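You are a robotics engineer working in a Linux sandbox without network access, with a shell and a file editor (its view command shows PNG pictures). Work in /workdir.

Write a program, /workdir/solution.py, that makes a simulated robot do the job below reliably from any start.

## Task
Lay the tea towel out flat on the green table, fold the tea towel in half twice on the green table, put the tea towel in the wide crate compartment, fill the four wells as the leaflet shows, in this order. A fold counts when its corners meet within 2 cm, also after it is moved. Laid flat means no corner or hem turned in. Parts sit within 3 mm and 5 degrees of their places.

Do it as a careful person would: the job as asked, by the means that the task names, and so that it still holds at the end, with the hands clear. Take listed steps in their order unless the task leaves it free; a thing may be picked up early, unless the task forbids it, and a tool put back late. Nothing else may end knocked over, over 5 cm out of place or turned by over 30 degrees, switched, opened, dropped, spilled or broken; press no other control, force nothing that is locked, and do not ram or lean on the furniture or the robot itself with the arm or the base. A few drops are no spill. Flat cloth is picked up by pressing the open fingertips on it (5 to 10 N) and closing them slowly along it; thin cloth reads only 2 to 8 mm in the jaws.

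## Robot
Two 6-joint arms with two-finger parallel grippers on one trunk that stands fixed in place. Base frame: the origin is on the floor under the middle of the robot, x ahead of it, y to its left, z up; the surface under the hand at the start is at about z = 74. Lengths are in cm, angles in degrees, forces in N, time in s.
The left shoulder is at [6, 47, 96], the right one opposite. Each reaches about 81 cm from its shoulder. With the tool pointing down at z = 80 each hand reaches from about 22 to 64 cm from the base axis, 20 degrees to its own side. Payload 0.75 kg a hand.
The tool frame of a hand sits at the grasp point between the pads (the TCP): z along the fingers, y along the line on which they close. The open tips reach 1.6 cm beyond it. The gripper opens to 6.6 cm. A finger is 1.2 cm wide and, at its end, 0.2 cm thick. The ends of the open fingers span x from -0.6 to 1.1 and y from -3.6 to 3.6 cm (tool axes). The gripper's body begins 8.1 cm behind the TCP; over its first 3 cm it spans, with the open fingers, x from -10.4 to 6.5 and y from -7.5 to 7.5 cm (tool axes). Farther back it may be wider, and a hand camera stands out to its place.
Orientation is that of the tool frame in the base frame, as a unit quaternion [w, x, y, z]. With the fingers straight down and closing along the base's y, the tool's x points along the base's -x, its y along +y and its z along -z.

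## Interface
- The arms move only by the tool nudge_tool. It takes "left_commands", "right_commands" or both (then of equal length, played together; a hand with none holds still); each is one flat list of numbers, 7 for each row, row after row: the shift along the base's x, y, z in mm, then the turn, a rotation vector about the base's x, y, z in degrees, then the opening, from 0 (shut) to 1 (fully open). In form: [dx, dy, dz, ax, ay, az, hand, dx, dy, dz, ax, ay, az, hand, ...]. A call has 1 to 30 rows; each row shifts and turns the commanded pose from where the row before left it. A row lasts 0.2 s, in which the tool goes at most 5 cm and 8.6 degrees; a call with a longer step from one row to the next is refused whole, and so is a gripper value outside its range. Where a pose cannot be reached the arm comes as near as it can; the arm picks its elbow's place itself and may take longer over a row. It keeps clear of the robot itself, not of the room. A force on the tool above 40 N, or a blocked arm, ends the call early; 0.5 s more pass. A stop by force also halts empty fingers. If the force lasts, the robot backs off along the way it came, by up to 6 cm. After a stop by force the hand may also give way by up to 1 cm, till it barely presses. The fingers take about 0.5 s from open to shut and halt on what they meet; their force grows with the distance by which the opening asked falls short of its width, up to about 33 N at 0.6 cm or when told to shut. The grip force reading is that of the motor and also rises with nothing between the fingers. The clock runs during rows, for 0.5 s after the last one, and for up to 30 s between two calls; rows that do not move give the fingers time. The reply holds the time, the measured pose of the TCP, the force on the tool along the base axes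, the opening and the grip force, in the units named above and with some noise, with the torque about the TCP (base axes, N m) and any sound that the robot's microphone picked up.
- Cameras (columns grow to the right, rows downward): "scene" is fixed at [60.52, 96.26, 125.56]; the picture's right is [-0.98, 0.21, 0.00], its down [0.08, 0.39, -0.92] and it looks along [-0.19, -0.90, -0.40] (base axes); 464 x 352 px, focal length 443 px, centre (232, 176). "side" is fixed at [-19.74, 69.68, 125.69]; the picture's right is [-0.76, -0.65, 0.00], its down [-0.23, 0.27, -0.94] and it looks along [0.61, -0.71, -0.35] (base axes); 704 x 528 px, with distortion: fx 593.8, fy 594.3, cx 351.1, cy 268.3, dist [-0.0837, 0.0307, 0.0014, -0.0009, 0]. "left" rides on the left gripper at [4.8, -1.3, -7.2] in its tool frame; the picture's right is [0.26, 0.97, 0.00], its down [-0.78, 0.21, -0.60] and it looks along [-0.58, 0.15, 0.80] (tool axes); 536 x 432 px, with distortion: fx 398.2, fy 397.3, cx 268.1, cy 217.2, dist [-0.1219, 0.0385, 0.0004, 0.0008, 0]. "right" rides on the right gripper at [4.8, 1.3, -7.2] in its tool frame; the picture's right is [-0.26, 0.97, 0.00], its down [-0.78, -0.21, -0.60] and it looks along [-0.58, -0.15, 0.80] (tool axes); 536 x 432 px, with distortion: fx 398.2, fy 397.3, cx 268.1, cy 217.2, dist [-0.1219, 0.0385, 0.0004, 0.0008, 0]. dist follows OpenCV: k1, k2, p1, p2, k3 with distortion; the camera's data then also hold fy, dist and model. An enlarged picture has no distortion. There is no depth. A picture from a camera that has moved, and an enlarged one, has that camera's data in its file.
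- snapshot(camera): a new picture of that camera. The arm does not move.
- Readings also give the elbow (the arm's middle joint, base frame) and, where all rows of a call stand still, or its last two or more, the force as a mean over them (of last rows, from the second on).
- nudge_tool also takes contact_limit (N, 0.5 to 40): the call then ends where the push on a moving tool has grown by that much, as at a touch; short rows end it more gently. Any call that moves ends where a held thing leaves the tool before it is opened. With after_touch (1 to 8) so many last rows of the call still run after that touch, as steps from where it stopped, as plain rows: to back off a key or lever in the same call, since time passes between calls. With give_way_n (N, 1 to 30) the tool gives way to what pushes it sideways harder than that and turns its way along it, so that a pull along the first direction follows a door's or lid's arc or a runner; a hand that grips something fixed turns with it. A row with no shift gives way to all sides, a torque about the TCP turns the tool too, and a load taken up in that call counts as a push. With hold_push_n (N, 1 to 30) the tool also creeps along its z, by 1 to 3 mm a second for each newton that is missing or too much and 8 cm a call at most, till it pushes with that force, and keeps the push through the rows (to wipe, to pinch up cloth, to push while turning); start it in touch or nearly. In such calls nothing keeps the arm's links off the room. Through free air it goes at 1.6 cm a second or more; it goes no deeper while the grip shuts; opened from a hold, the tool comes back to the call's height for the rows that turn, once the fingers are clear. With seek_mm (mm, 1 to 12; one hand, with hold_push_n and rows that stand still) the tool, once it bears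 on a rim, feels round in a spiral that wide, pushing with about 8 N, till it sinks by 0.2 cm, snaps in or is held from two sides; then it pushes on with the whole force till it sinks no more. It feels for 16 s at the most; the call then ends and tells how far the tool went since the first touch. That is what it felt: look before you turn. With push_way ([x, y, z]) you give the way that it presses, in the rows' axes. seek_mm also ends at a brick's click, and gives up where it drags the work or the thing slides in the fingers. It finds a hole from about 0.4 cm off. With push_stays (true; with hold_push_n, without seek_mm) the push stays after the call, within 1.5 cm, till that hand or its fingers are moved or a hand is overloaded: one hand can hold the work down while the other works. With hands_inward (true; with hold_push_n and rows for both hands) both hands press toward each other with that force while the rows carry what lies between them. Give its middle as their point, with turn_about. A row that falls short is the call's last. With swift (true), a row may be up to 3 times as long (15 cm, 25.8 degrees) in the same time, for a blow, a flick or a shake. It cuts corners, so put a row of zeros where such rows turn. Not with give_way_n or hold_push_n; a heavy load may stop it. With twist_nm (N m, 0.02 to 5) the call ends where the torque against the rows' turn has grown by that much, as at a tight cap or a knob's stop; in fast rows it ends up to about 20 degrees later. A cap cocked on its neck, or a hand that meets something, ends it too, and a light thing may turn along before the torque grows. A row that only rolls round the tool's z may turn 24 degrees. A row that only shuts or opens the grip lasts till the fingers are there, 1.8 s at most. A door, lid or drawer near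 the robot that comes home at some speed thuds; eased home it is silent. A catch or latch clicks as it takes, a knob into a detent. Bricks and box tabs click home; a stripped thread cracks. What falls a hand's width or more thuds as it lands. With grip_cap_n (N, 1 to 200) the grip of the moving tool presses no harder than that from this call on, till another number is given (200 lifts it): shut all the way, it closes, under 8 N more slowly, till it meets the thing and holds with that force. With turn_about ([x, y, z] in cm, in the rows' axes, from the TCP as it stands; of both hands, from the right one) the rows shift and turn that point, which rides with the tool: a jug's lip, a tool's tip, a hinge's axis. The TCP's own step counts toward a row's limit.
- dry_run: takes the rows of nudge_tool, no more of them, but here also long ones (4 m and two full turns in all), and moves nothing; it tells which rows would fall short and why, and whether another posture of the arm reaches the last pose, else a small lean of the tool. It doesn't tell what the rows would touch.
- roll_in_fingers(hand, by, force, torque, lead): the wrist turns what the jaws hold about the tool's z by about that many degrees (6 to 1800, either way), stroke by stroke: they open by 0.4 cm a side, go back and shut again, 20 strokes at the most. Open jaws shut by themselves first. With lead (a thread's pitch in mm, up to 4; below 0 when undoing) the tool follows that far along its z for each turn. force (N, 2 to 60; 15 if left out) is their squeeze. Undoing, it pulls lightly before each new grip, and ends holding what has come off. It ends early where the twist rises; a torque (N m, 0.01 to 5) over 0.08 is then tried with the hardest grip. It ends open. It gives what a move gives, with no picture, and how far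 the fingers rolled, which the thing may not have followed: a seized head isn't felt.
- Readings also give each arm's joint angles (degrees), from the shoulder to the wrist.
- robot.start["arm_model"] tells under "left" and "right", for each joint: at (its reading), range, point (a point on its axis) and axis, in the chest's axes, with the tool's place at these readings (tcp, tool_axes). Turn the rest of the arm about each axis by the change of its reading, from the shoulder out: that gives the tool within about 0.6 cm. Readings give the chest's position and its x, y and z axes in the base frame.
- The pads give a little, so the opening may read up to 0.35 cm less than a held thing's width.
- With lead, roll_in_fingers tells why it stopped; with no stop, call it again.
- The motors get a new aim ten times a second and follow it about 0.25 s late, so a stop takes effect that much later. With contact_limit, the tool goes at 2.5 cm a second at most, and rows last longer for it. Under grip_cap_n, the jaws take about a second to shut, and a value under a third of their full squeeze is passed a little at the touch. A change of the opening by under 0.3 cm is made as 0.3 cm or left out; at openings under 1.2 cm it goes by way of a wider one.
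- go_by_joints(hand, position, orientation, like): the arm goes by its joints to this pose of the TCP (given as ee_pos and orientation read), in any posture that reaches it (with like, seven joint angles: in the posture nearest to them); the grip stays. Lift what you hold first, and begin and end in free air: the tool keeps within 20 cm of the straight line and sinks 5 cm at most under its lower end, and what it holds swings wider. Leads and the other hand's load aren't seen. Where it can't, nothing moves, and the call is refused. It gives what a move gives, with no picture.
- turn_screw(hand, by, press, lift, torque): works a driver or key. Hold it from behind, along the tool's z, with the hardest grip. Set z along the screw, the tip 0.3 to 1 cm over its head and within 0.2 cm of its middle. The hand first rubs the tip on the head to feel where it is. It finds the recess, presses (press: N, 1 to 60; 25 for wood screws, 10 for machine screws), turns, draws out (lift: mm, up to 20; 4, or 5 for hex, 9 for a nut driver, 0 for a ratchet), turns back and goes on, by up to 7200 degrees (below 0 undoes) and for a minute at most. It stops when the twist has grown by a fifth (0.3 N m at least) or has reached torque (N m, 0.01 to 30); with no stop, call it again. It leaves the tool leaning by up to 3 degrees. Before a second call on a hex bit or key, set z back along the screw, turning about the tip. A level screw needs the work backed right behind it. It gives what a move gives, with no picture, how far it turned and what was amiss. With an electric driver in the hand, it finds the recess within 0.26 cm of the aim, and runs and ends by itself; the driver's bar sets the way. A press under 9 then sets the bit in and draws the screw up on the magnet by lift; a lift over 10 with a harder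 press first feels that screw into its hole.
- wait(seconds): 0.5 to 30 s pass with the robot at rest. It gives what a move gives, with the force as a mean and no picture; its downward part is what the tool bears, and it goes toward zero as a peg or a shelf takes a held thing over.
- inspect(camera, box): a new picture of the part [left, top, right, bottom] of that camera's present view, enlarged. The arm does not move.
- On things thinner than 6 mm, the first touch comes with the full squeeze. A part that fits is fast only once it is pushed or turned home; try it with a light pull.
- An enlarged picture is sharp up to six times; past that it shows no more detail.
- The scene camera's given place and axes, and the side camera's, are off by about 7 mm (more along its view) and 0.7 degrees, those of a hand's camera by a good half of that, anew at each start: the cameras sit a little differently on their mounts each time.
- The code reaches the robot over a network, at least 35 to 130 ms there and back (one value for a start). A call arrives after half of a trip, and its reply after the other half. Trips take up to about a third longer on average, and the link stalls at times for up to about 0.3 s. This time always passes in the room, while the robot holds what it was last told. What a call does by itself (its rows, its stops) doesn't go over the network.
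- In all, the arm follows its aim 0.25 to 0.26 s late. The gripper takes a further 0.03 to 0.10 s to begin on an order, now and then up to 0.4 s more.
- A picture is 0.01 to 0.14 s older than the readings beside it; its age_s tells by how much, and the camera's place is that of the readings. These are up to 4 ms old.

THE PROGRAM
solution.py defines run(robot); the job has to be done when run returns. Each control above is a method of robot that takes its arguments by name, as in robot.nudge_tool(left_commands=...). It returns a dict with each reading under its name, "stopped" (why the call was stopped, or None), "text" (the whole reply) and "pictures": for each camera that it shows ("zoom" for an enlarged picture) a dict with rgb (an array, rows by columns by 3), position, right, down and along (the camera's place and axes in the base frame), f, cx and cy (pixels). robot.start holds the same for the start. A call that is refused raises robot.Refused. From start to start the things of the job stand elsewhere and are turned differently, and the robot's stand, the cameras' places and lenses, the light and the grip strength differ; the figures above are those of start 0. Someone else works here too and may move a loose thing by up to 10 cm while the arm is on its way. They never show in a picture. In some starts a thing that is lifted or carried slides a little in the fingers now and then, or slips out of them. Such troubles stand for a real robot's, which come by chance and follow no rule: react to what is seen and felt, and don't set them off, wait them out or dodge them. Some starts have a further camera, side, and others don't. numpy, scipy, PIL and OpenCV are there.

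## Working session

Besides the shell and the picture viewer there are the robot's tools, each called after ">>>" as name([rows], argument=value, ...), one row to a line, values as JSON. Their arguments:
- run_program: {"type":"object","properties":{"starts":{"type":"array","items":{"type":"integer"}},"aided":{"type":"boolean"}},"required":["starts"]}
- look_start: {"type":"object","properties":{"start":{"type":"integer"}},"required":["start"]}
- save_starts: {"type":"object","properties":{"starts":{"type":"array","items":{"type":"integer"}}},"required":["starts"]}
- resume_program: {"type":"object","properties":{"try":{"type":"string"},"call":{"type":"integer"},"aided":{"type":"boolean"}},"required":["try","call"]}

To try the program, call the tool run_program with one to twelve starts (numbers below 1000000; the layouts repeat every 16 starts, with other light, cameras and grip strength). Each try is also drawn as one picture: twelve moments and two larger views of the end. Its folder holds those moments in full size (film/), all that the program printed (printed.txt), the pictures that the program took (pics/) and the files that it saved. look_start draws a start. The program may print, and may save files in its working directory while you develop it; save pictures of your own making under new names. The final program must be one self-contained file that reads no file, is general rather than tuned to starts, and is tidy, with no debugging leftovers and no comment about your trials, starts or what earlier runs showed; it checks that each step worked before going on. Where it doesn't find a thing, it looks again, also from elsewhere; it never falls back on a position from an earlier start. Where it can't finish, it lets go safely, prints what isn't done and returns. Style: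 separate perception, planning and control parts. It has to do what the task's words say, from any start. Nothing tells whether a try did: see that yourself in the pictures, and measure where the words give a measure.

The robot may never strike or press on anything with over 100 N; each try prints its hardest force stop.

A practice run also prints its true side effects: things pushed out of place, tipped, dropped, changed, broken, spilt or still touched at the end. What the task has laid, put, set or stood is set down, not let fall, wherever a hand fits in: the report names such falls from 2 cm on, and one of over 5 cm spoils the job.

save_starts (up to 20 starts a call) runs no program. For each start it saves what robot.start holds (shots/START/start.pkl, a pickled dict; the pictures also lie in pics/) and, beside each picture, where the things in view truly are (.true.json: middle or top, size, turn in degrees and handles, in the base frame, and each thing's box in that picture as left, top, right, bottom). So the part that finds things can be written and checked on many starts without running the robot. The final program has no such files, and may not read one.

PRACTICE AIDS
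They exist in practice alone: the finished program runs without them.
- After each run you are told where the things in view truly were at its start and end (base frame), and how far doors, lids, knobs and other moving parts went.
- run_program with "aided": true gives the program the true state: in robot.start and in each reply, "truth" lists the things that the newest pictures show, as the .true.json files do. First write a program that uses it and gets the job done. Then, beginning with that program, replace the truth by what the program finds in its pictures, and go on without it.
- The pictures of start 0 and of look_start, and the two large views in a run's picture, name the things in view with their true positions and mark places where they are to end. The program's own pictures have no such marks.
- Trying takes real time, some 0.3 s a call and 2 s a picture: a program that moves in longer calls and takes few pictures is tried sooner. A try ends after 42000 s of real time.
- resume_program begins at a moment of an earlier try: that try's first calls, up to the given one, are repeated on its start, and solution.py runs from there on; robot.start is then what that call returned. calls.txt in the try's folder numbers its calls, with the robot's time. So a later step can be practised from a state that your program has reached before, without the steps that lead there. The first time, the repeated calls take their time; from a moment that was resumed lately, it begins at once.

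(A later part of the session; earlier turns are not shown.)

```bash
cd /workdir; cat src/h_job.py
```

```text
# ======================================================================================
# The job
# ======================================================================================

class Scene:
    """What is known of the things on the table, and the looks that keep it up to date."""

    def __init__(self, rig):
        self.rig = rig
        self.crate = self.leaflet = self.layout = self.towel = self.towel_centre = None
        self.towel_heading = 90
        self.places = {}
        self.confirmed = set()

    def things(self, but=None):
        things = [(CRATE, self.crate), (LEAFLET, self.leaflet), *self.places.items()]
        return [(solid, pose) for solid, pose in things if pose is not None and solid is not but]

    def blocks(self, but=None):
        return [STAND, *itertools.starmap(block_of, self.things(but))]

    def note(self, item, pose):
        self.places[item] = pose
        self.confirmed.discard(item)
        self.rig.blocks = self.blocks()

    def place_of(self, item):
        if self.places[item] is None:
            self.find_item(item)
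        return self.places[item]

    def look(self, spots, distance):
        """A picture from each hand that is given a spot to look at."""
        self.rig.travel(plan_looks(self.rig.arms, spots, distance, self.rig.blocks), {h: JAW_SPAN for h in spots})
        return [self.rig.look(h) for h in spots]

    def look_at(self, spot, distance):
        return self.look({"left" if spot[1] > 0 else "right": spot}, distance)

    def look_around(self):
        return [view for x, y in ((32, 34), (58, 32), (58, 10), (32, 10))
                for view in self.look({"left": (x, y), "right": (x, y - 40)}, 44)]

    def survey(self):
        """Look over the table, calibrate the arms on the pictures, and find everything."""
        rig, views = self.rig, []
        for poses in survey_poses():
            rig.travel(poses, {h: JAW_SPAN for h in HANDS})
            views += [rig.look(h) for h in HANDS]
        if calibrate_by_features(rig.arms, Matches(views)) < 0.5:
            raise Failure("the hand cameras' pictures do not fit together")
        for hand in HANDS:
            rig.resync(hand)
        top = TopView(views, (15, -90), (92, 62), 0.3)
        self.crate = find_crate(views, top)
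        self.leaflet = find_leaflet(views, top, self.crate)
        self.layout = Layout(find_near_edge(top), find_left_edge(top), self.crate)
        for item in ITEMS:
            self.note(item, self.spot_item(item, views))
        self.towel_centre = self.outline(views[:12]).centre

    def spot_item(self, item, views):
        return item.find(views, self.things(), (53, -11), (36, 74))

    def find_item(self, item, near=None):
        """Look for an item around a place, and failing that everywhere."""
        before, pose = self.places[item], None
        self.note(item, None)
        if near is not None:
            views = self.look_at(near, 34) + self.look_at(near + [0, 5, 0], 42)
            pose = item.find(views, self.things(), near, 18)
        pose = pose or self.spot_item(item, self.look_around())
        if pose is None:
            raise Failure(f"the {item.name} is not in sight")
        self.note(item, pose)
        if before and norm(pose.p - before.p) < 0.8:
            self.confirmed.add(item)

    def outline(self, views):
        low, high = np.array([self.layout.near_edge + 0.8, -50]), np.array([78, self.layout.left_edge - 1.5])
        return Towel(views, low, high, self.blocks(), along(self.towel_heading))

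    def see_towel(self, views):
        """The towel's outline from these views, and from more where they miss some of it."""
        try:
            towel = self.outline(views)
        except Failure:
            views = self.look_around()
            towel = self.outline(views)
        for distance in (36, 44, 30):
            if towel.unseen() is not None:
                views = views + self.look_at(towel.unseen(), distance)
                towel = self.outline(views)
        self.towel, self.towel_centre = towel, towel.centre
        return towel

    def see_heap(self):
        return self.see_towel(self.look({h: self.towel_centre + [0, 4 * SIDE[h]] for h in HANDS}, 42))

    def see_spread(self, *xs):
        """The towel where it has been laid, from above both its ends."""
        rounds = [{h: (x + self.layout.shift, self.layout.towel_y + 19 * SIDE[h]) for h in HANDS} for x in xs]
        return self.see_towel([view for spots in rounds for view in self.look(spots, 34)])


class TowelWork:
    """Flattens the towel, folds it twice and lays it in the crate."""

    # How far beyond the laid towel's middle and how high the hands are, row by row, while they cast it flat.
    CAST = [(16.6, 27.5), (12.2, 25.5), (8.6, 22.3), (5.6, 18.6), (2.6, 14.9), (-0.4, 12.2)]
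    OVERHANG = 3.3
    LANDING = 0.7
    SIDE_LANDING = 0.6
    DROP = 1.5
    LAY = (2, 15.5), (7, 13), (11, 10.3), (19, 2.6), (20.5, 1.2)
    PACKET_HEADING = 180

    def __init__(self, rig, scene):
        self.rig, self.scene, self.arms = rig, scene, rig.arms

    # ---- laying it flat

    def flatten(self, towel=None):
        """Hang the towel by a hem and lay it out, till it is seen to lie flat."""
        towel = towel or self.scene.see_heap()
        for _ in range(8):
            if towel.measures(TOWEL_LENGTH, TOWEL_WIDTH, 1.5):
                return
            try:
                hem, pull = self.choose_hem(towel)
                pinches = plan_hem_pinches(self.arms, hem, self.rig.blocks)
                if pinches is None:
                    self.pull_nearer(towel, pull)
                    towel = self.scene.see_heap()
                else:
                    self.lay_out(*self.take_long_hem(hem, pinches))
                    towel = self.scene.see_spread(56, 33)
            except Failure:
                self.rig.set_down_cloth()
                towel = self.scene.see_heap()
        raise Failure("the towel does not lie flat")

    def choose_hem(self, towel):
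        """The likeliest hem, and the pull that would bring it within easy reach."""
        options = [(likeness, hem, plan_pull(self.arms, towel, hem, self.scene.layout.near_edge)) for likeness, hem in towel.hems()]
        return cheapest(((norm(pull) / 25 - likeness - hem.long * (1 + 0.4 * hem.side), (hem, pull))
                         for likeness, hem, pull in options), "take the towel by a hem")

    def pull_nearer(self, towel, pull):
        hand, poses = plan_towel_slide(self.arms, towel, pull)
        self.rig.skid(hand, poses, 4.5, 4, 7)
        self.scene.towel_centre = towel.centre + (poses[-1].p - poses[0].p)[:2]

    def take_long_hem(self, hem, pinches):
        """Get both hands onto the corners of a long hem, starting from this hem; also gives the cloth's side."""
        self.rig.pinch(pinches)
        if not hem.long:
            left, right = (pinches[h].insets for h in HANDS)
            self.trail(Sheet(pinches, min(hem.length + 1, TOWEL_WIDTH) - 0.5 - left[1] - right[1], 180, left[0] - right[0]))
            pinches["right"] = self.take_trailing_corner()
        length = min(hem.length + 1, TOWEL_LENGTH + 0.3) if hem.long else TOWEL_LENGTH
        return Sheet(pinches, length - sum(k.insets[0] for k in pinches.values()), 90), hem.side

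    def trail(self, sheet):
        """Hang the towel by a short hem and trail the other onto the table; the left hand keeps its corner."""
        rig, (x, y), (left, right) = self.rig, self.scene.layout.hanging, (sheet.pinches[h] for h in HANDS)
        top = TOWEL_LENGTH - right.insets[0] + 3
        rig.carry(sheet.pinches, sheet.hoisted(rig.tips(), x, y, top), 18, calm=True)
        rig.carry(sheet.pinches, [sheet.at(x, y + 7, top - 5.5), sheet.at(x, 6, top - 6.5 + y)], 14, calm=True)
        rig.jaws({"right": JAW_SPAN})
        rig.move({"left": [left.carried(np.array([x - 12, max(10, y + 22), 96])), left.carried(np.array([x - 12, y + 28, 93]))],
                  "right": [right.carried(np.array([x + 11, -6, 106])), self.trailing_view(34)]}, 20, by_joints=True)

    def trailing_view(self, distance):
        return viewing_pose("right", at_height(self.scene.layout.hanging + [-8, 3], TABLE_Z), distance, tool_axes(45))

    def take_trailing_corner(self):
        corner = other_way(self.scene.outline([self.rig.look("right")]).outermost(-135))
        pinch = cheapest(ridge_pinches(self.arms["right"], corner, CORNER_CREST, 0, 90, self.rig.blocks), "pinch the towel's corner")
        self.rig.pinch({"right": pinch})
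        return pinch

    def lay_out(self, sheet, side):
        """Hang the towel by a long hem, cast its free hem onto the table on that side and lay the rest from there."""
        rig, layout = self.rig, self.scene.layout
        more = 5.5 - np.mean([k.insets[1] for k in sheet.pinches.values()])

        def at(beyond, height):
            return sheet.at(43.3 + layout.shift + side * beyond, layout.towel_y, height)

        rig.carry(sheet.pinches, sheet.hoisted(rig.tips(), 43.3 + layout.shift + side * 10.2, layout.towel_y, 29.7 + more)
                  + [at(21.2, 28.5 + more)], 16, calm=True)
        rig.carry(sheet.pinches, [at(beyond, height + more) for beyond, height in self.CAST])
        rig.carry(sheet.pinches, [at(-9.8 - more, 3.0)], 12)
        ridges = {h: k.undone_at(at(-9.5 - more, 0)[h][0][:2]) for h, k in sheet.pinches.items()}
        draws = {h: np.array([-1.9 * side, 0.5 * SIDE[h]]) for h in HANDS}
        rig.unpinch(ridges, draws)
        rig.iron({h: k.pose(k.width, CLOTH_Z, draws[h]) for h, k in ridges.items()})

    # ---- folding

    def unfold(self, strip):
        """Hang the folded strip by its upper hem and lay it flat again."""
        corners = {h: Corner(p + strip.away * 0.6, strip.leftward * -SIDE[h], strip.away)
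                   for h, p in zip(HANDS, strip.corners[[3, 0]])}
        hem = Hem(corners, TOWEL_LENGTH, True, 1)
        self.lay_out(*self.take_long_hem(hem, plan_hem_pinches(self.arms, hem, self.rig.blocks)))
        self.flatten(self.scene.see_spread(56, 33))

    def fold_lengthwise(self):
        """Lift the towel by its middle line, so that its halves hang together, and lay it down."""
        rig, flat, x, y = self.rig, self.scene.towel.quad, 28 + self.scene.layout.shift, self.scene.layout.towel_y
        pinches = {h: plan_crease_pinch(self.arms[h], flat, rig.blocks) for h in HANDS}
        rig.pinch(pinches)
        sheet = Sheet(pinches, norm(pinches["left"].spot - pinches["right"].spot), 90)
        rig.carry(pinches, sheet.hoisted(rig.tips(), *flat.centre, 17.5) + [sheet.at(x, y, 17.5)], 12, calm=True)
        rig.carry(pinches, [sheet.at(x + ahead, y, height) for ahead, height in
                            self.LAY], 13)
        rig.let_go(pinches, rise=7)
        strip = self.scene.see_spread(42)
        if not strip.measures(TOWEL_LENGTH, TOWEL_WIDTH / 2, 2.6):
            raise Failure("the first fold is not even")

    def slide_over_edge(self, strip, length):
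        """Slide the strip till its left end overhangs the table; returns its corners and the edge's y."""
        x, edge = self.scene.layout.lane_x, self.scene.layout.left_edge
        for _ in range(4):
            start = strip.ends["right"] + strip.leftward * (length - 6)
            goal = np.array([x, edge + self.OVERHANG - 6])
            self.rig.skid("left", plan_skid(self.arms["left"], start, goal, (heading(strip.leftward) - 180, -90),
                                            TABLE_Z + 0.4), 5, 6)
            views = self.scene.look({"left": (x, edge - 3), "right": (x, edge - 37)}, 32)
            edge = find_left_edge(TopView(views[:1], (x - 16, edge - 6), (x + 16, edge + 6), 0.1))
            strip = self.scene.see_towel(views).quad
            if abs((strip.ends["right"] + strip.leftward * length)[1] - edge - self.OVERHANG) < 1.0:
                return strip, edge
        raise Failure("the towel cannot be slid over the table's edge")

    def take_overhang(self, strip, length, edge):
        """Take both layers of the overhanging end by their faces; returns how deep they are in the jaws."""
        rig = self.rig
        reach = (edge + 0.5 - strip.ends["right"][1]) / strip.leftward[1]
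        hand = EndFold(self.arms["left"], strip.ends["right"], strip.leftward, reach)
        rig.travel({"left": hand.at(7, 13, -78)}, {"left": 6.2}, ease=False)
        rig.move({"left": [hand.at(7, -0.3, -78), hand.at(1, -0.3, -78)]}, 12)
        rig.settle(["left"], 0.2, 2)
        rig.move({"left": hand.at(0, -0.3, -78)}, 6)
        rig.jaws({"left": 0.0}, 6, {"left": hand.at(0, 0.3, -78)}, grip_cap_n=200)
        rig.play({"left": [rig.goal["left"]] * 2})
        if not rig.holds(["left"]):
            raise Failure("the jaws missed the towel's end")
        draw = np.clip(8 - strip.ends["right"][1], 0, 15)
        rig.move({"left": [hand.at(draw * 0.3, 4, -70), hand.at(draw, 12, -55)]}, 10, by_joints=True)
        return length - reach

    def fold_across(self):
        """Lay the strip's left end onto its right end."""
        rig, strip = self.rig, self.scene.towel.quad
        length = float(np.clip(strip.lengths.mean(), 44.8, 46.0))
        strip, edge = self.slide_over_edge(strip, length)
        depth = self.take_overhang(strip, length, edge)
        lying = self.scene.outline(self.scene.look({"right": (self.scene.layout.lane_x, max(10, edge - 37))}, 32))
        corner = lying.outermost(-135).p
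        way = unit(rig.tips()["left"][:2] - (corner + lying.outermost(-45).p) / 2)
        end = corner - across(way) * (strip.widths[1] / 2 - self.SIDE_LANDING)
        rig.travel({"right": HOME["right"]}, ease=False)
        hand = EndFold(self.arms["left"], end, way, depth + self.LANDING)
        rig.move({"left": [hand.at(*step) for step in ((28, 13.5, -25), (20, 16, -5), (11, 12.8, 15), (4, 7.5, 27))]},
                 11, by_joints=True)
        rig.move({"left": [hand.at(0.3, 3.5, 35), hand.at(-0.2, 1.0, 35)]}, 7, by_joints=True)
        rig.jaws({"left": 1.6}, 3, {"left": hand.at(0.2, 1.4, 35)})
        rig.move({"left": [hand.at(-depth - 1, 1.6, 25), hand.at(-depth - 3, 6, 10)]}, 7, ease=False)
        self.see_packet("left", end + hand.way * TOWEL_LENGTH / 4)

    def see_packet(self, hand, spot):
        packet = self.scene.see_towel(self.scene.look({hand: spot}, 36))
        if not packet.measures(TOWEL_LENGTH / 2, TOWEL_WIDTH / 2, 3.0):
            raise Failure("the second fold is not even")
        return packet.quad

    # ---- into the crate

    def take_packet(self, packet):
        """Slide the folded towel to the right hand, which pinches all four layers of its closed end."""
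        rig, goal = self.rig, self.scene.layout.packet
        yaws = heading(packet.leftward) - self.PACKET_HEADING - 55, -55
        rig.skid("left", plan_skid(self.arms["left"], packet.centre, goal, yaws, TABLE_Z + 0.6), 6, 5)
        rig.travel({"left": HOME["left"]}, ease=False)
        self.scene.towel_heading = self.PACKET_HEADING
        packet = self.see_packet("right", goal - [3, 0])
        turn = wrap(heading(self.scene.crate.R[:, 0]) + 180 - heading(packet.leftward))
        pinches = {"right": plan_packet_pinch(self.arms["right"], packet, turn, rig.blocks)}
        rig.pinch(pinches, 7, 8)
        return pinches

    def pack(self):
        """Hang the folded towel from its closed end and trail it into the crate's wide compartment."""
        rig, crate = self.rig, self.scene.crate
        pinches = self.take_packet(self.scene.towel.quad)
        pinch, start = pinches["right"], rig.tips()["right"][:2]
        hang, end = TOWEL_LENGTH / 2 - SCOOP_DEPTH, 11.6 - SCOOP_DEPTH

        def over(x):
            return (crate.p + crate.R @ at_height(COMPARTMENT - [x, 0], 0.0))[:2]

        def at(xy, height, share=1.0):
            return {"right": (at_height(xy, CRATE_FLOOR_Z + height), pinch.goal * share)}

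        inward = -pinch.out
        rig.carry(pinches, [at(start + inward * 2, 8, 0), at(start + inward * 8, hang + 2, 0), at(start + inward * 7, hang + 6, 0.1),
                            at((start + over(-15)) / 2, hang + 6, 0.5), at(over(-10), hang + 6), at(over(-11), hang + 2)],
                  12, calm=True)
        rig.carry(pinches, [at(over(-7), hang - 1.5), at(over(end - 4.6), 8), at(over(end), 3.5), at(over(end), self.DROP)], 8)
        rig.let_go(pinches, 5, 4)
        rig.iron({"right": pinch.carried(at_height(over(end + SCOOP_DEPTH / 2), CRATE_FLOOR_Z + 0.6))})
        rig.move({"right": raised(rig.target("right"), 8)}, ease=False)
        views = self.scene.look({"right": over(-4)}, 36) + self.scene.look({"right": over(6)}, 36)
        self.scene.crate = refit_crate(views, crate, 1.0)
        inside, on_walls = towel_in_crate(views, self.scene.crate)
        if not 250 < inside < 430 or on_walls > 3:
            raise Failure("the towel does not lie folded inside the compartment")


class ItemWork:
    """Moves the four items: out of the towel's way, and later into their wells."""

    # Where an item is set, try by try, beside the place at which its well is seen.
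    SEARCH = [(0, 0), (0, 0), (0.3, 0), (-0.3, 0), (0, 0.35), (0, -0.35)]

    def __init__(self, rig, scene):
        self.rig, self.scene = rig, scene

    def plan(self, hand, item, goals, for_well=False):
        return plan_move(self.rig.arms[hand], item, self.scene.place_of(item), goals, self.scene.blocks(item), for_well)

    # ---- one move

    def pick(self, hand, item, grip):
        """Take an item after a last look at it; returns the pose that it had."""
        rig, pose = self.rig, self.scene.place_of(item)
        tool = moved_by(pose, grip.tool)
        hover = 2.5 + ((tip_of(tool) - pose.p - item.points @ pose.R.T) @ tool.R[:, 2]).max()
        rig.travel(dict(HOME, **{hand: drawn_back(tool, min(hover, 7.0))}), {hand: jaw_width(grip)})
        views = [rig.look(hand)]
        seen = item.fit(views, pose, 1.0)
        if item.agreement(views, seen) > 0.55 and item.coloured(views, seen)[0] > 100:
            pose = Pose(seen.p, pose.R if item.round and standing(pose) else seen.R)
        elif item not in self.scene.confirmed:
            raise Failure(f"the {item.name} is not where it was")
        tool = moved_by(pose, grip.tool)
        rig.move({hand: drawn_back(tool, hover - 1.8)}, 8)
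        rig.settle([hand], 0.12, 2)
        if not (rig.move({hand: tool}, 8) and rig.grip(hand, grip.width)):
            raise Failure(f"the jaws missed the {item.name}")
        return pose

    def bring(self, hand, grip, poses, speed, **options):
        """Move a held item through tool poses."""
        if not (self.rig.move({hand: poses}, speed, **options) and self.rig.holds([hand], grip.width - 0.7)):
            raise Failure("an item was lost or caught on its way")

    def carry(self, hand, item, grip, start, goal):
        path = plan_carry(self.rig.arms[hand], item, grip, start, goal, self.scene.blocks(item))
        if path is None:
            raise Failure(f"there is no free way for the {item.name}")
        self.bring(hand, grip, path[0], 8, ease=False)
        self.bring(hand, grip, path[1:], 16, by_joints=True)

    def tool_for(self, hand, item, grip, goal):
        """The hand's pose that puts the held item at a goal, after a look at how it sits in the fingers."""
        view, tool = self.rig.look(hand), self.rig.pose(hand)
        axes = tool.R @ grip.tool.R.T
        return moved_by(goal, relative(tool, item.fit_held(view, Pose(tool.p - axes @ grip.tool.p, axes), tool)))

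    def stand(self, hand, item, grip, goal):
        self.bring(hand, grip, raised(moved_by(goal, grip.tool), 0.05), 7)

    def insert(self, hand, item, grip, goal):
        """Lower the held item into its well; where it lands on the rim, lift it and aim anew."""
        rig = self.rig

        def sinks(height):
            self.bring(hand, grip, raised(tool, height), 4)
            return rig.pose(hand).p[2] - tool.p[2] - height

        for shift in self.SEARCH:
            tool = self.tool_for(hand, item, grip, Pose(goal.p + at_height(shift, 0.0), goal.R))
            self.bring(hand, grip, raised(tool, WELL_DEPTH + 0.7), 6)
            rig.settle([hand], 0.07, 3)
            if sinks(WELL_DEPTH - 1.0) < 0.4 and sinks(0.0) < 0.8:
                return
            self.bring(hand, grip, raised(tool, WELL_DEPTH + 2), 6)
        raise Failure("an item does not go into its well")

    def put_back(self, hand, item, grip, start):
        rig, tool = self.rig, moved_by(start, grip.tool)
        z = max(rig.target(hand).p[2], tool.p[2] + 6.5)
        way = [Pose(at_height(pose.p, z), pose.R) for pose in (rig.target(hand), tool)]
        with contextlib.suppress(Failure):
            self.bring(hand, grip, way + [tool], 10, by_joints=True)

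    def transfer(self, hand, item, grip, goal, set_down, play):
        """Take an item to a goal and open the jaws by that play; False if it had to be looked for again."""
        rig, start, done = self.rig, None, False
        try:
            start = self.pick(hand, item, grip)
            self.carry(hand, item, grip, start, goal)
            set_down(hand, item, grip, goal)
            done = True
        except Failure:
            if start and rig.holds([hand], grip.width - 0.7):
                self.put_back(hand, item, grip, start)
        near = tip_of(rig.target(hand))
        if rig.width[hand] < 0.1:
            rig.jaws({hand: min(JAW_SPAN, grip.width + play)}, 3)
        rig.back_off(hand, item.hold + 3.0)
        if done:
            self.scene.note(item, goal)
        else:
            self.scene.find_item(item, near)
        return done

    def shift(self, item, spots, clearings):
        """Stand an item on the first spot that a hand can take it to; a lying one may go by way of a clearing."""
        pose, arms = self.scene.place_of(item), self.rig.arms
        options = [(hand, standing_at(item, spot)) for spot in spots for hand in HANDS]
        if not standing(pose):
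            options += [(hand, standing_at(item, spot)) for spot in clearings for hand in HANDS]
            options += [(hand, lying_at(item, spot, pose, arms[hand].shoulder)) for spot in clearings for hand in HANDS]
        for hand, goals in options:
            plan = self.plan(hand, item, goals)
            if plan:
                self.transfer(hand, item, *plan, self.stand, 2.0)
                return
        if standing(pose):
            raise Failure(f"there is no way to move the {item.name}")
        hand = "left" if pose.p[1] > 0 else "right"
        poses = plan_drag(arms[hand], pose, self.scene.layout.clearings[0], self.scene.blocks(item))
        self.rig.skid(hand, poses, 1.5, 4)
        self.scene.find_item(item, tip_of(poses[-1]))

    # ---- the steps

    def clear_table(self):
        """Put the items where the towel will not touch them."""
        layout, shoulder = self.scene.layout, self.rig.arms["left"].shoulder
        for _ in range(14):
            places = {item: self.scene.place_of(item) for item in ITEMS}
            in_way = [item for item, pose in places.items() if layout.room_from_towel(pose.p) < 2.8]
            if not in_way:
                return
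            item = min(in_way, key=lambda item: norm(places[item].p - shoulder - [50, 0, 0]))
            others = [pose.p for other, pose in places.items() if other is not item]
            places = layout.parking_places(shoulder, others)
            self.shift(item, places[:200:20], places[:60:20])
        raise Failure("the items cannot be put out of the towel's way")

    def look_into_well(self, item, distance):
        well = at_height(seated_in(item, self.scene.crate)[0].p, TABLE_Z + CRATE_SIZE[2])
        self.rig.travel({"right": viewing_pose("right", well, distance, tool_axes(90))}, {"right": JAW_SPAN})
        return self.rig.look("right")

    def see_well(self, item):
        """Find the empty wells exactly, from just above this item's."""
        scene = self.scene
        for distance in (20, 26, 32):
            view = self.look_into_well(item, distance)
            crate, share = align_wells(view, scene.crate, ITEMS[ITEMS.index(item):])
            if share > 0.4:
                scene.crate = crate
                return
            scene.crate = refit_crate([view], CRATE.resting(scene.crate.p, heading(scene.crate.R[:, 0])), 2.0)
        raise Failure(f"the well for the {item.name} is not in sight")

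    def fill_well(self, item):
        """Bring an item within the right hand's reach and seat it in its well."""
        scene = self.scene

        def plan():
            return standing(scene.place_of(item)) and self.plan("right", item, seated_in(item, scene.crate), True)

        for _ in range(12):
            if plan():
                self.see_well(item)
            found = plan()
            if not found:
                self.shift(item, scene.layout.handovers, scene.layout.clearings)
            elif self.transfer("right", item, *found, self.insert, 1.0):
                if any(shows_seated(self.look_into_well(item, far), item, scene.place_of(item)) for far in (26, 33)):
                    return
                scene.find_item(item)
        raise Failure(f"the {item.name} does not go into its well")


def run(robot):
    rig = Rig(robot)
    scene = Scene(rig)
    towel, items = TowelWork(rig, scene), ItemWork(rig, scene)
    steps = [("find the things", scene.survey), ("make room for the towel", items.clear_table),
             ("lay the towel flat", towel.flatten), ("fold it", towel.fold_lengthwise),
             ("fold it again", towel.fold_across), ("put it in the crate", towel.pack)]
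    steps += [(f"put the {item.name} in its well", partial(items.fill_well, item)) for item in ITEMS]
    for done, (_, step) in enumerate(steps):
        try:
            step()
        except (Failure, robot.Refused) as trouble:
            print(f"Stopped: {trouble}. Not done: {', '.join(name for name, _ in steps[done:])}.")
            break
    with contextlib.suppress(Failure, robot.Refused):
        rig.set_down_cloth()
        rig.travel(HOME, ease=False)
```

```bash
cd /workdir; cat src/a_base.py src/b_view.py
```

```text
"""Flatten and fold a tea towel, lay it in the gift crate and fill the crate's four wells.

Lengths are in cm and angles in degrees, in the robot's base frame.  The file has five
parts: geometry, perception, planning, control, and the steps of the job.
"""
import contextlib
import itertools
import math
from collections import namedtuple
from functools import cached_property, partial

import cv2
import numpy as np
from scipy import ndimage
from scipy.optimize import least_squares
from scipy.spatial.transform import Rotation

HANDS = ("left", "right")
SIDE = {"left": 1, "right": -1}
TABLE_Z = 74.0
JAW_SPAN = 6.6
TIP_REACH = 1.6


class Failure(Exception):
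    """A step cannot be done."""


# ======================================================================================
# Geometry
# ======================================================================================

Pose = namedtuple("Pose", "p R")
UP = np.array([0.0, 0.0, 1.0])
TOOL_DOWN = np.diag([-1.0, 1.0, -1.0])


def unit(v):
    v = np.asarray(v, float)
    return v / (np.linalg.norm(v, axis=-1, keepdims=True) + 1e-12)


def norm(v):
    return np.linalg.norm(v, axis=-1)


def rot(axis, angle):
    """The turn about axis 0, 1 or 2."""
    c, s = math.cos(math.radians(angle)), math.sin(math.radians(angle))
    i, j = (axis + 1) % 3, (axis + 2) % 3
    R = np.eye(3)
    R[i, i], R[i, j], R[j, i], R[j, j] = c, -s, s, c
    return R


def turn_matrix(vector):
    return cv2.Rodrigues(np.radians(np.asarray(vector, float)))[0]


def turn_vector(R):
    return np.degrees(Rotation.from_matrix(R).as_rotvec())


def tool_axes(yaw=0.0, pitch=0.0, roll=0.0):
    """Fingers down and the camera facing along yaw; pitch leans the fingers that way."""
    return rot(2, yaw) @ rot(1, -pitch) @ rot(0, roll) @ TOOL_DOWN


def heading(v):
    return math.degrees(math.atan2(v[1], v[0]))


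def along(angle):
    return np.array([math.cos(math.radians(angle)), math.sin(math.radians(angle))])


def across(v):
    return np.stack([-v[..., 1], v[..., 0]], -1)


def wrap(angle, period=360.0):
    return (angle + period / 2) % period - period / 2


def at_height(xy, z):
    xy = np.asarray(xy, float)[..., :2]
    return np.concatenate([xy, np.broadcast_to(z, xy.shape[:-1])[..., None]], -1)


def blend(a, b, share):
    return Pose(a.p + (b.p - a.p) * share, turn_matrix(turn_vector(b.R @ a.R.T) * share) @ a.R)


def pose_gap(a, b, length, angle):
    """How many steps of that length and angle lie between two poses."""
    return max(norm(b.p - a.p) / length, norm(turn_vector(b.R @ a.R.T)) / angle)


def raised(pose, height):
    return Pose(pose.p + UP * height, pose.R)


def drawn_back(pose, way):
    return Pose(pose.p - pose.R[:, 2] * way, pose.R)


class Arm:
    """One arm's kinematics, and how its true posture differs from the motors' readings."""

    JOINTS = [0, 1, 3, 4, 5, 6]
    FLANGE_TO_TOOL = np.array([[0.0, 0.0, 1.0], [0.0, 1.0, 0.0], [-1.0, 0.0, 0.0]])
    UPPER, ELBOW_CRANK, FOREARM, HAND = 30.594, 11.31, 30.0, 19.97
    FRICTION = np.array([0.30, 0.25, 0.28, 0.14, 0.08, 0.30])
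    SOFTNESS = np.array([0.0, 0.18, 0.17, 1.1, 0.9, 0.0])
    # Joint offsets, the camera's turn and shift on its mount, and three joints' scale errors.
    ERROR_SPREAD = np.array([1.0, 1.0, 1.0, 2.5, 2.5, 2.5] + [0.35] * 3 + [0.3] * 3 + [0.25] * 3)

    def __init__(self, hand, start):
        model = start["arm_model"][hand]
        self.hand = hand
        self.shoulder = np.add(model["point"][1], np.round(start["chest position"], 1))
        self.sign = np.array([-1.0, 1, 1, -1, 1, -1]) if hand == "left" else np.ones(6)
        self.low, self.high = np.array(model["range"], float)[self.JOINTS].T
        self.errors = np.zeros(len(self.ERROR_SPREAD))

    def links(self, q):
        """The axes of waist, forearm, wrist and flange, and the places of elbow and wrist."""
        q = q * self.sign
        waist = rot(2, q[0])
        elbow = self.shoulder + waist @ rot(1, q[1] + self.ELBOW_CRANK)[:, 2] * self.UPPER
        forearm = waist @ rot(1, q[1] + q[2] - 90)
        wrist = forearm @ rot(0, q[3])
        flange = wrist @ rot(1, q[4]) @ rot(0, q[5])
        return waist, forearm, wrist, flange, elbow, elbow + forearm[:, 0] * self.FOREARM

    def forward(self, q):
        flange, _, wrist = self.links(q)[3:]
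        return Pose(wrist + flange[:, 0] * self.HAND, flange @ self.FLANGE_TO_TOOL)

    def inverse(self, pose, margin=0.0):
        """The elbow-up joint angles for a pose, or None if they lack this much room."""
        w = pose.p - pose.R[:, 2] * self.HAND - self.shoulder
        d = norm(w)
        if not 12.0 < d < self.UPPER + self.FOREARM - 0.02:
            return None
        lift = math.acos((self.UPPER ** 2 + d * d - self.FOREARM ** 2) / (2 * self.UPPER * d))
        bend = math.acos((self.UPPER ** 2 + self.FOREARM ** 2 - d * d) / (2 * self.UPPER * self.FOREARM))
        q1 = heading(w)
        q2 = math.degrees(math.atan2(math.hypot(w[0], w[1]), w[2]) - lift) - self.ELBOW_CRANK
        q3 = 180 - math.degrees(bend) + self.ELBOW_CRANK
        N = (rot(2, q1) @ rot(1, q2 + q3 - 90)).T @ pose.R @ self.FLANGE_TO_TOOL.T
        wrist = np.degrees([math.atan2(N[1, 0], -N[2, 0]), math.acos(np.clip(N[0, 0], -1, 1)),
                            math.atan2(N[0, 1], N[0, 2])])
        q = np.r_[q1, q2, q3, wrist] * self.sign
        return q if self.room(q) >= margin else None

    def room(self, q):
        """How far the joints are from their ends, a straight elbow and a straight wrist."""
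        return min((q - self.low).min(), (self.high - q).min(),
                   (q[2] - self.ELBOW_CRANK - 18) / 2, q[4] - 8)

    def offset(self, q, errors=None):
        """True joint angles less their readings."""
        errors = self.errors if errors is None else errors
        scale = np.zeros(6)
        scale[[1, 2, 4]] = errors[12:15] * np.radians(q[[1, 2, 4]] - [20, 80, 80])
        return errors[:6] + scale

    def rest_error(self, q, direction, push=0.0):
        """How far each joint stops from its aim after moving in the given direction."""
        sag = self.sag(q, push)
        return sag - direction * (self.FRICTION + 0.35 * abs(sag))

    def sag(self, q, push=0.0):
        """How far each joint bends from its aim, with the fingertips pushing down by so many N."""
        waist, forearm, wrist, flange, elbow, centre = self.links(q)
        masses = [((self.shoulder + elbow) / 2, 0.8), ((elbow + centre) / 2, 0.75),
                  (centre + flange[:, 0] * 8 + flange[:, 2] * 1.5, 0.7),
                  (centre + flange[:, 0] * (self.HAND + TIP_REACH), -push / 9.81)]
        axes = [(self.shoulder, waist[:, 1], 0), (elbow, waist[:, 1], 1),
                (centre, forearm[:, 0], 2), (centre, wrist[:, 1], 2)]
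        moments = [sum(kg * 0.0981 * ((c[0] - o[0]) * a[1] - (c[1] - o[1]) * a[0]) for c, kg in masses[i:])
                   for o, a, i in axes]
        return np.r_[0.0, moments, 0.0] * self.sign * self.SOFTNESS


# ======================================================================================
# Perception: pictures and self-calibration
# ======================================================================================

# Ranges of log(red / green), log(blue / green) and brightness, all taken against the table's own.
COLOURS = {
    "table": (-0.15, 0.085, -0.11, 0.11, 0.45, 9), "cloth": (0.085, 2.0, -0.03, 0.6, 0.55, 9),
    "red": (0.48, 2.0, 0.08, 0.6, 0.2, 9), "wood": (0.2, 0.7, -0.5, -0.03, 0.2, 9),
    "gold": (0.15, 0.62, -2.0, -0.44, 0.2, 9), "lilac": (0.17, 0.42, 0.31, 0.7, 0.5, 9),
    "blue": (-0.8, 0.0, 0.3, 1.2, 0.2, 9), "amber": (0.36, 1.5, -0.6, -0.08, 0.12, 0.72),
}


def disc(radius):
    return cv2.getStructuringElement(cv2.MORPH_ELLIPSE, (2 * radius + 1, 2 * radius + 1))


def grown(mask, radius):
    return cv2.dilate(mask.astype(np.uint8), disc(radius)) > 0


def shrunk(mask, radius):
    return cv2.erode(mask.astype(np.uint8), disc(radius)) > 0


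class View:
    """A hand camera's picture; its place follows the arm's latest calibration."""

    def __init__(self, picture, arm, q, opening):
        self.arm, self.q, self.opening = arm, q, opening
        self.rgb = np.ascontiguousarray(picture["rgb"], np.uint8)
        self.size = np.array(self.rgb.shape[1::-1])
        self.focal = np.array([picture["f"], picture.get("fy", picture["f"])])
        self.centre = np.array([picture["cx"], picture["cy"]])
        self.dist = np.array(picture.get("dist", np.zeros(5)), float)
        tool = arm.forward(q)
        axes = Rotation.from_matrix(np.array([picture[k] for k in ("right", "down", "along")]).T).as_matrix()
        self.mount = Pose(tool.R.T @ (picture["position"] - tool.p), tool.R.T @ axes)
        self.cached = (None, None)
        self.masks = {}

    def camera_with(self, errors):
        tool = self.arm.forward(self.q + self.arm.offset(self.q, errors))
        return Pose(tool.p + tool.R @ (self.mount.p + errors[9:12]), tool.R @ turn_matrix(errors[6:9]) @ self.mount.R)

    @property
    def camera(self):
        if self.cached[0] is not self.arm.errors:
            self.cached = (self.arm.errors, self.camera_with(self.arm.errors))
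        return self.cached[1]

    def project(self, points, camera=None):
        """Pixels of points; those far outside the view land far outside the picture."""
        camera = camera or self.camera
        local = (points - camera.p) @ camera.R
        xy = np.clip(local[..., :2] / np.maximum(local[..., 2:], 1e-3), -3, 3)
        x, y = xy[..., 0], xy[..., 1]
        k1, k2, p1, p2, _ = self.dist
        r2 = x * x + y * y
        radial = 1 + k1 * r2 + k2 * r2 * r2
        bent = np.stack([x * radial + 2 * p1 * x * y + p2 * (r2 + 2 * x * x),
                         y * radial + 2 * p2 * x * y + p1 * (r2 + 2 * y * y)], -1)
        return bent * self.focal + self.centre

    def local_rays(self, uv):
        K = np.array([[self.focal[0], 0, self.centre[0]], [0, self.focal[1], self.centre[1]], [0, 0, 1]])
        xy = cv2.undistortPoints(np.asarray(uv, float).reshape(-1, 1, 2), K, self.dist).reshape(-1, 2)
        return unit(at_height(xy, 1.0))

    def inside(self, uv, border=2):
        return ((uv >= border) & (uv <= self.size - 1 - border)).all(-1)

    @cached_property
    def smooth(self):
        return cv2.GaussianBlur(self.rgb.astype(np.float32), (0, 0), 0.8)

    @cached_property
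    def fingers(self):
        """The pixels that the hand's own fingers hide."""
        dark = shrunk(self.smooth.max(2) < 70, 2)
        labels = cv2.connectedComponents(dark.astype(np.uint8))[1]
        keep = [k for k in np.unique(np.r_[labels[-1], labels[150:, 0], labels[150:, -1]]) if k]
        return grown(np.isin(labels, keep), 7)

    @cached_property
    def tint(self):
        """Each pixel's hue and brightness against the table's."""
        rgb = self.smooth + 4
        hue = np.log(rgb[..., [0, 2]] / rgb[..., 1:2])
        green = (hue[..., 0] < -0.11) & (hue[..., 1] < -0.08) & (rgb[..., 1] > 70) & (rgb[..., 1] < 250)
        if green.mean() < 0.02:
            return np.dstack([hue + [0.19, 0.23], rgb.max(2) / 170])
        return np.dstack([hue - np.median(hue[green], axis=0), rgb.max(2) / np.median(rgb[green, 1])])

    def mask(self, colour):
        """The pixels of that colour."""
        if colour not in self.masks:
            low, high = np.reshape(COLOURS[colour], (3, 2)).T
            found = ((self.tint > low) & (self.tint < high)).all(2)
            if colour == "lilac":
                found &= self.smooth[..., 2] > self.smooth[..., 1] + 12
            self.masks[colour] = cv2.medianBlur(found.astype(np.uint8), 3) > 0
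        return self.masks[colour]

    def share(self, colour, uv, others=()):
        """How much of that colour there is at a grid of pixels, apart from what is on other things."""
        mask = self.mask(colour)
        if others:
            mask = mask & ~grown(np.any([solid.silhouette(pose, self) for solid, pose in others], axis=0), 5)
        return cv2.remap(mask.astype(np.float32), uv.astype(np.float32), None, cv2.INTER_LINEAR)

    @cached_property
    def rim(self):
        """Where the bare table ends in the picture, as points on the plane at distance 1."""
        table = self.mask("table")
        uv = np.argwhere(table & ~shrunk(table, 1) & ~self.fingers)[:, ::-1]
        rays = self.local_rays(uv) if len(uv) else np.zeros((0, 3))
        return rays[:, :2] / rays[:, 2:]

    @cached_property
    def features(self):
        """Lines of sight, descriptors and weights of the picture's keypoints."""
        sift = cv2.SIFT_create(900, contrastThreshold=0.012, enable_precise_upscale=True)
        points, descriptors = sift.detectAndCompute(cv2.cvtColor(self.rgb, cv2.COLOR_RGB2GRAY),
                                                    (~self.fingers).astype(np.uint8))
        if len(points) < 2:
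            return None
        return (self.local_rays([k.pt for k in points]), np.sqrt(descriptors / descriptors.sum(1, keepdims=True)),
                1 / np.hypot(1, np.array([k.size for k in points]) / 6))


class Matches:
    """Keypoints seen in two pictures each: their lines of sight have to meet."""

    def __init__(self, views):
        self.views = [v for v in views if v.features]
        rows = []
        for (a, first), (b, second) in itertools.combinations(enumerate(self.views), 2):
            likeness = first.features[1] @ second.features[1].T
            best = likeness.argmax(1)
            gaps = np.sqrt(np.maximum(2 - 2 * np.partition(likeness, -2, axis=1)[:, -2:], 1e-9))
            i = np.flatnonzero((likeness.argmax(0)[best] == np.arange(len(best))) & (gaps[:, 1] < 0.75 * gaps[:, 0]))
            if len(i) >= 8:
                weight = np.minimum(first.features[2][i], second.features[2][best[i]]) * min(1.0, (60 / len(i)) ** 0.5)
                rows.append(np.c_[np.tile([a, b], (len(i), 1)), first.features[0][i], second.features[0][best[i]], weight])
        table = np.vstack(rows) if rows else np.zeros((0, 9))
        self.first, self.second = table[:, :2].T.astype(int)
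        self.rays, self.weight = (table[:, 2:5], table[:, 5:8]), table[:, 8]

    def misses(self, cameras):
        """By how many pixels each pair of lines of sight misses."""
        p, R = (np.array(part) for part in zip(*(cameras[v] for v in self.views)))
        a = np.einsum("nij,nj->ni", R[self.first], self.rays[0])
        b = np.einsum("nij,nj->ni", R[self.second], self.rays[1])
        base = p[self.second] - p[self.first]
        spread = np.sqrt((np.cross(a, base) ** 2).sum(1) + (np.cross(b, base) ** 2).sum(1) + 1e-9)
        return (np.cross(a, b) * base).sum(1) / spread * 400


def robust_step(residuals, x, scale, spread, mean=0.0):
    """One Gauss-Newton step on residuals(x) -> (misses, weights), with a prior on x."""
    r, weight = residuals(x)
    J = np.array([(residuals(x + 1e-3 * e)[0] - r) / 1e-3 for e in np.eye(len(x))]).T
    W = (weight / scale / (1 + (r / scale) ** 2)) ** 2
    information = J.T @ (J * W[:, None]) + np.diag(1 / spread ** 2)
    return x - np.linalg.solve(information, J.T @ (W * r) + (x - mean) / spread ** 2), information


def calibrate_by_features(arms, matches):
    """Set the arms' errors so that the matches fit; returns the share that does."""
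    def residuals(x):
        errors = dict(zip(HANDS, np.split(x, 2)))
        return matches.misses({v: v.camera_with(errors[v.arm.hand]) for v in matches.views}), matches.weight / 2

    x = np.concatenate([arms[h].errors for h in HANDS])
    for scale in np.repeat([20, 8, 3, 1.2, 0.6], 3):
        x = robust_step(residuals, x, scale, np.tile(Arm.ERROR_SPREAD, 2))[0]
    for hand, errors in zip(HANDS, np.split(x, 2)):
        arms[hand].errors = errors
    return np.mean(abs(residuals(x)[0]) < 1.2)
```

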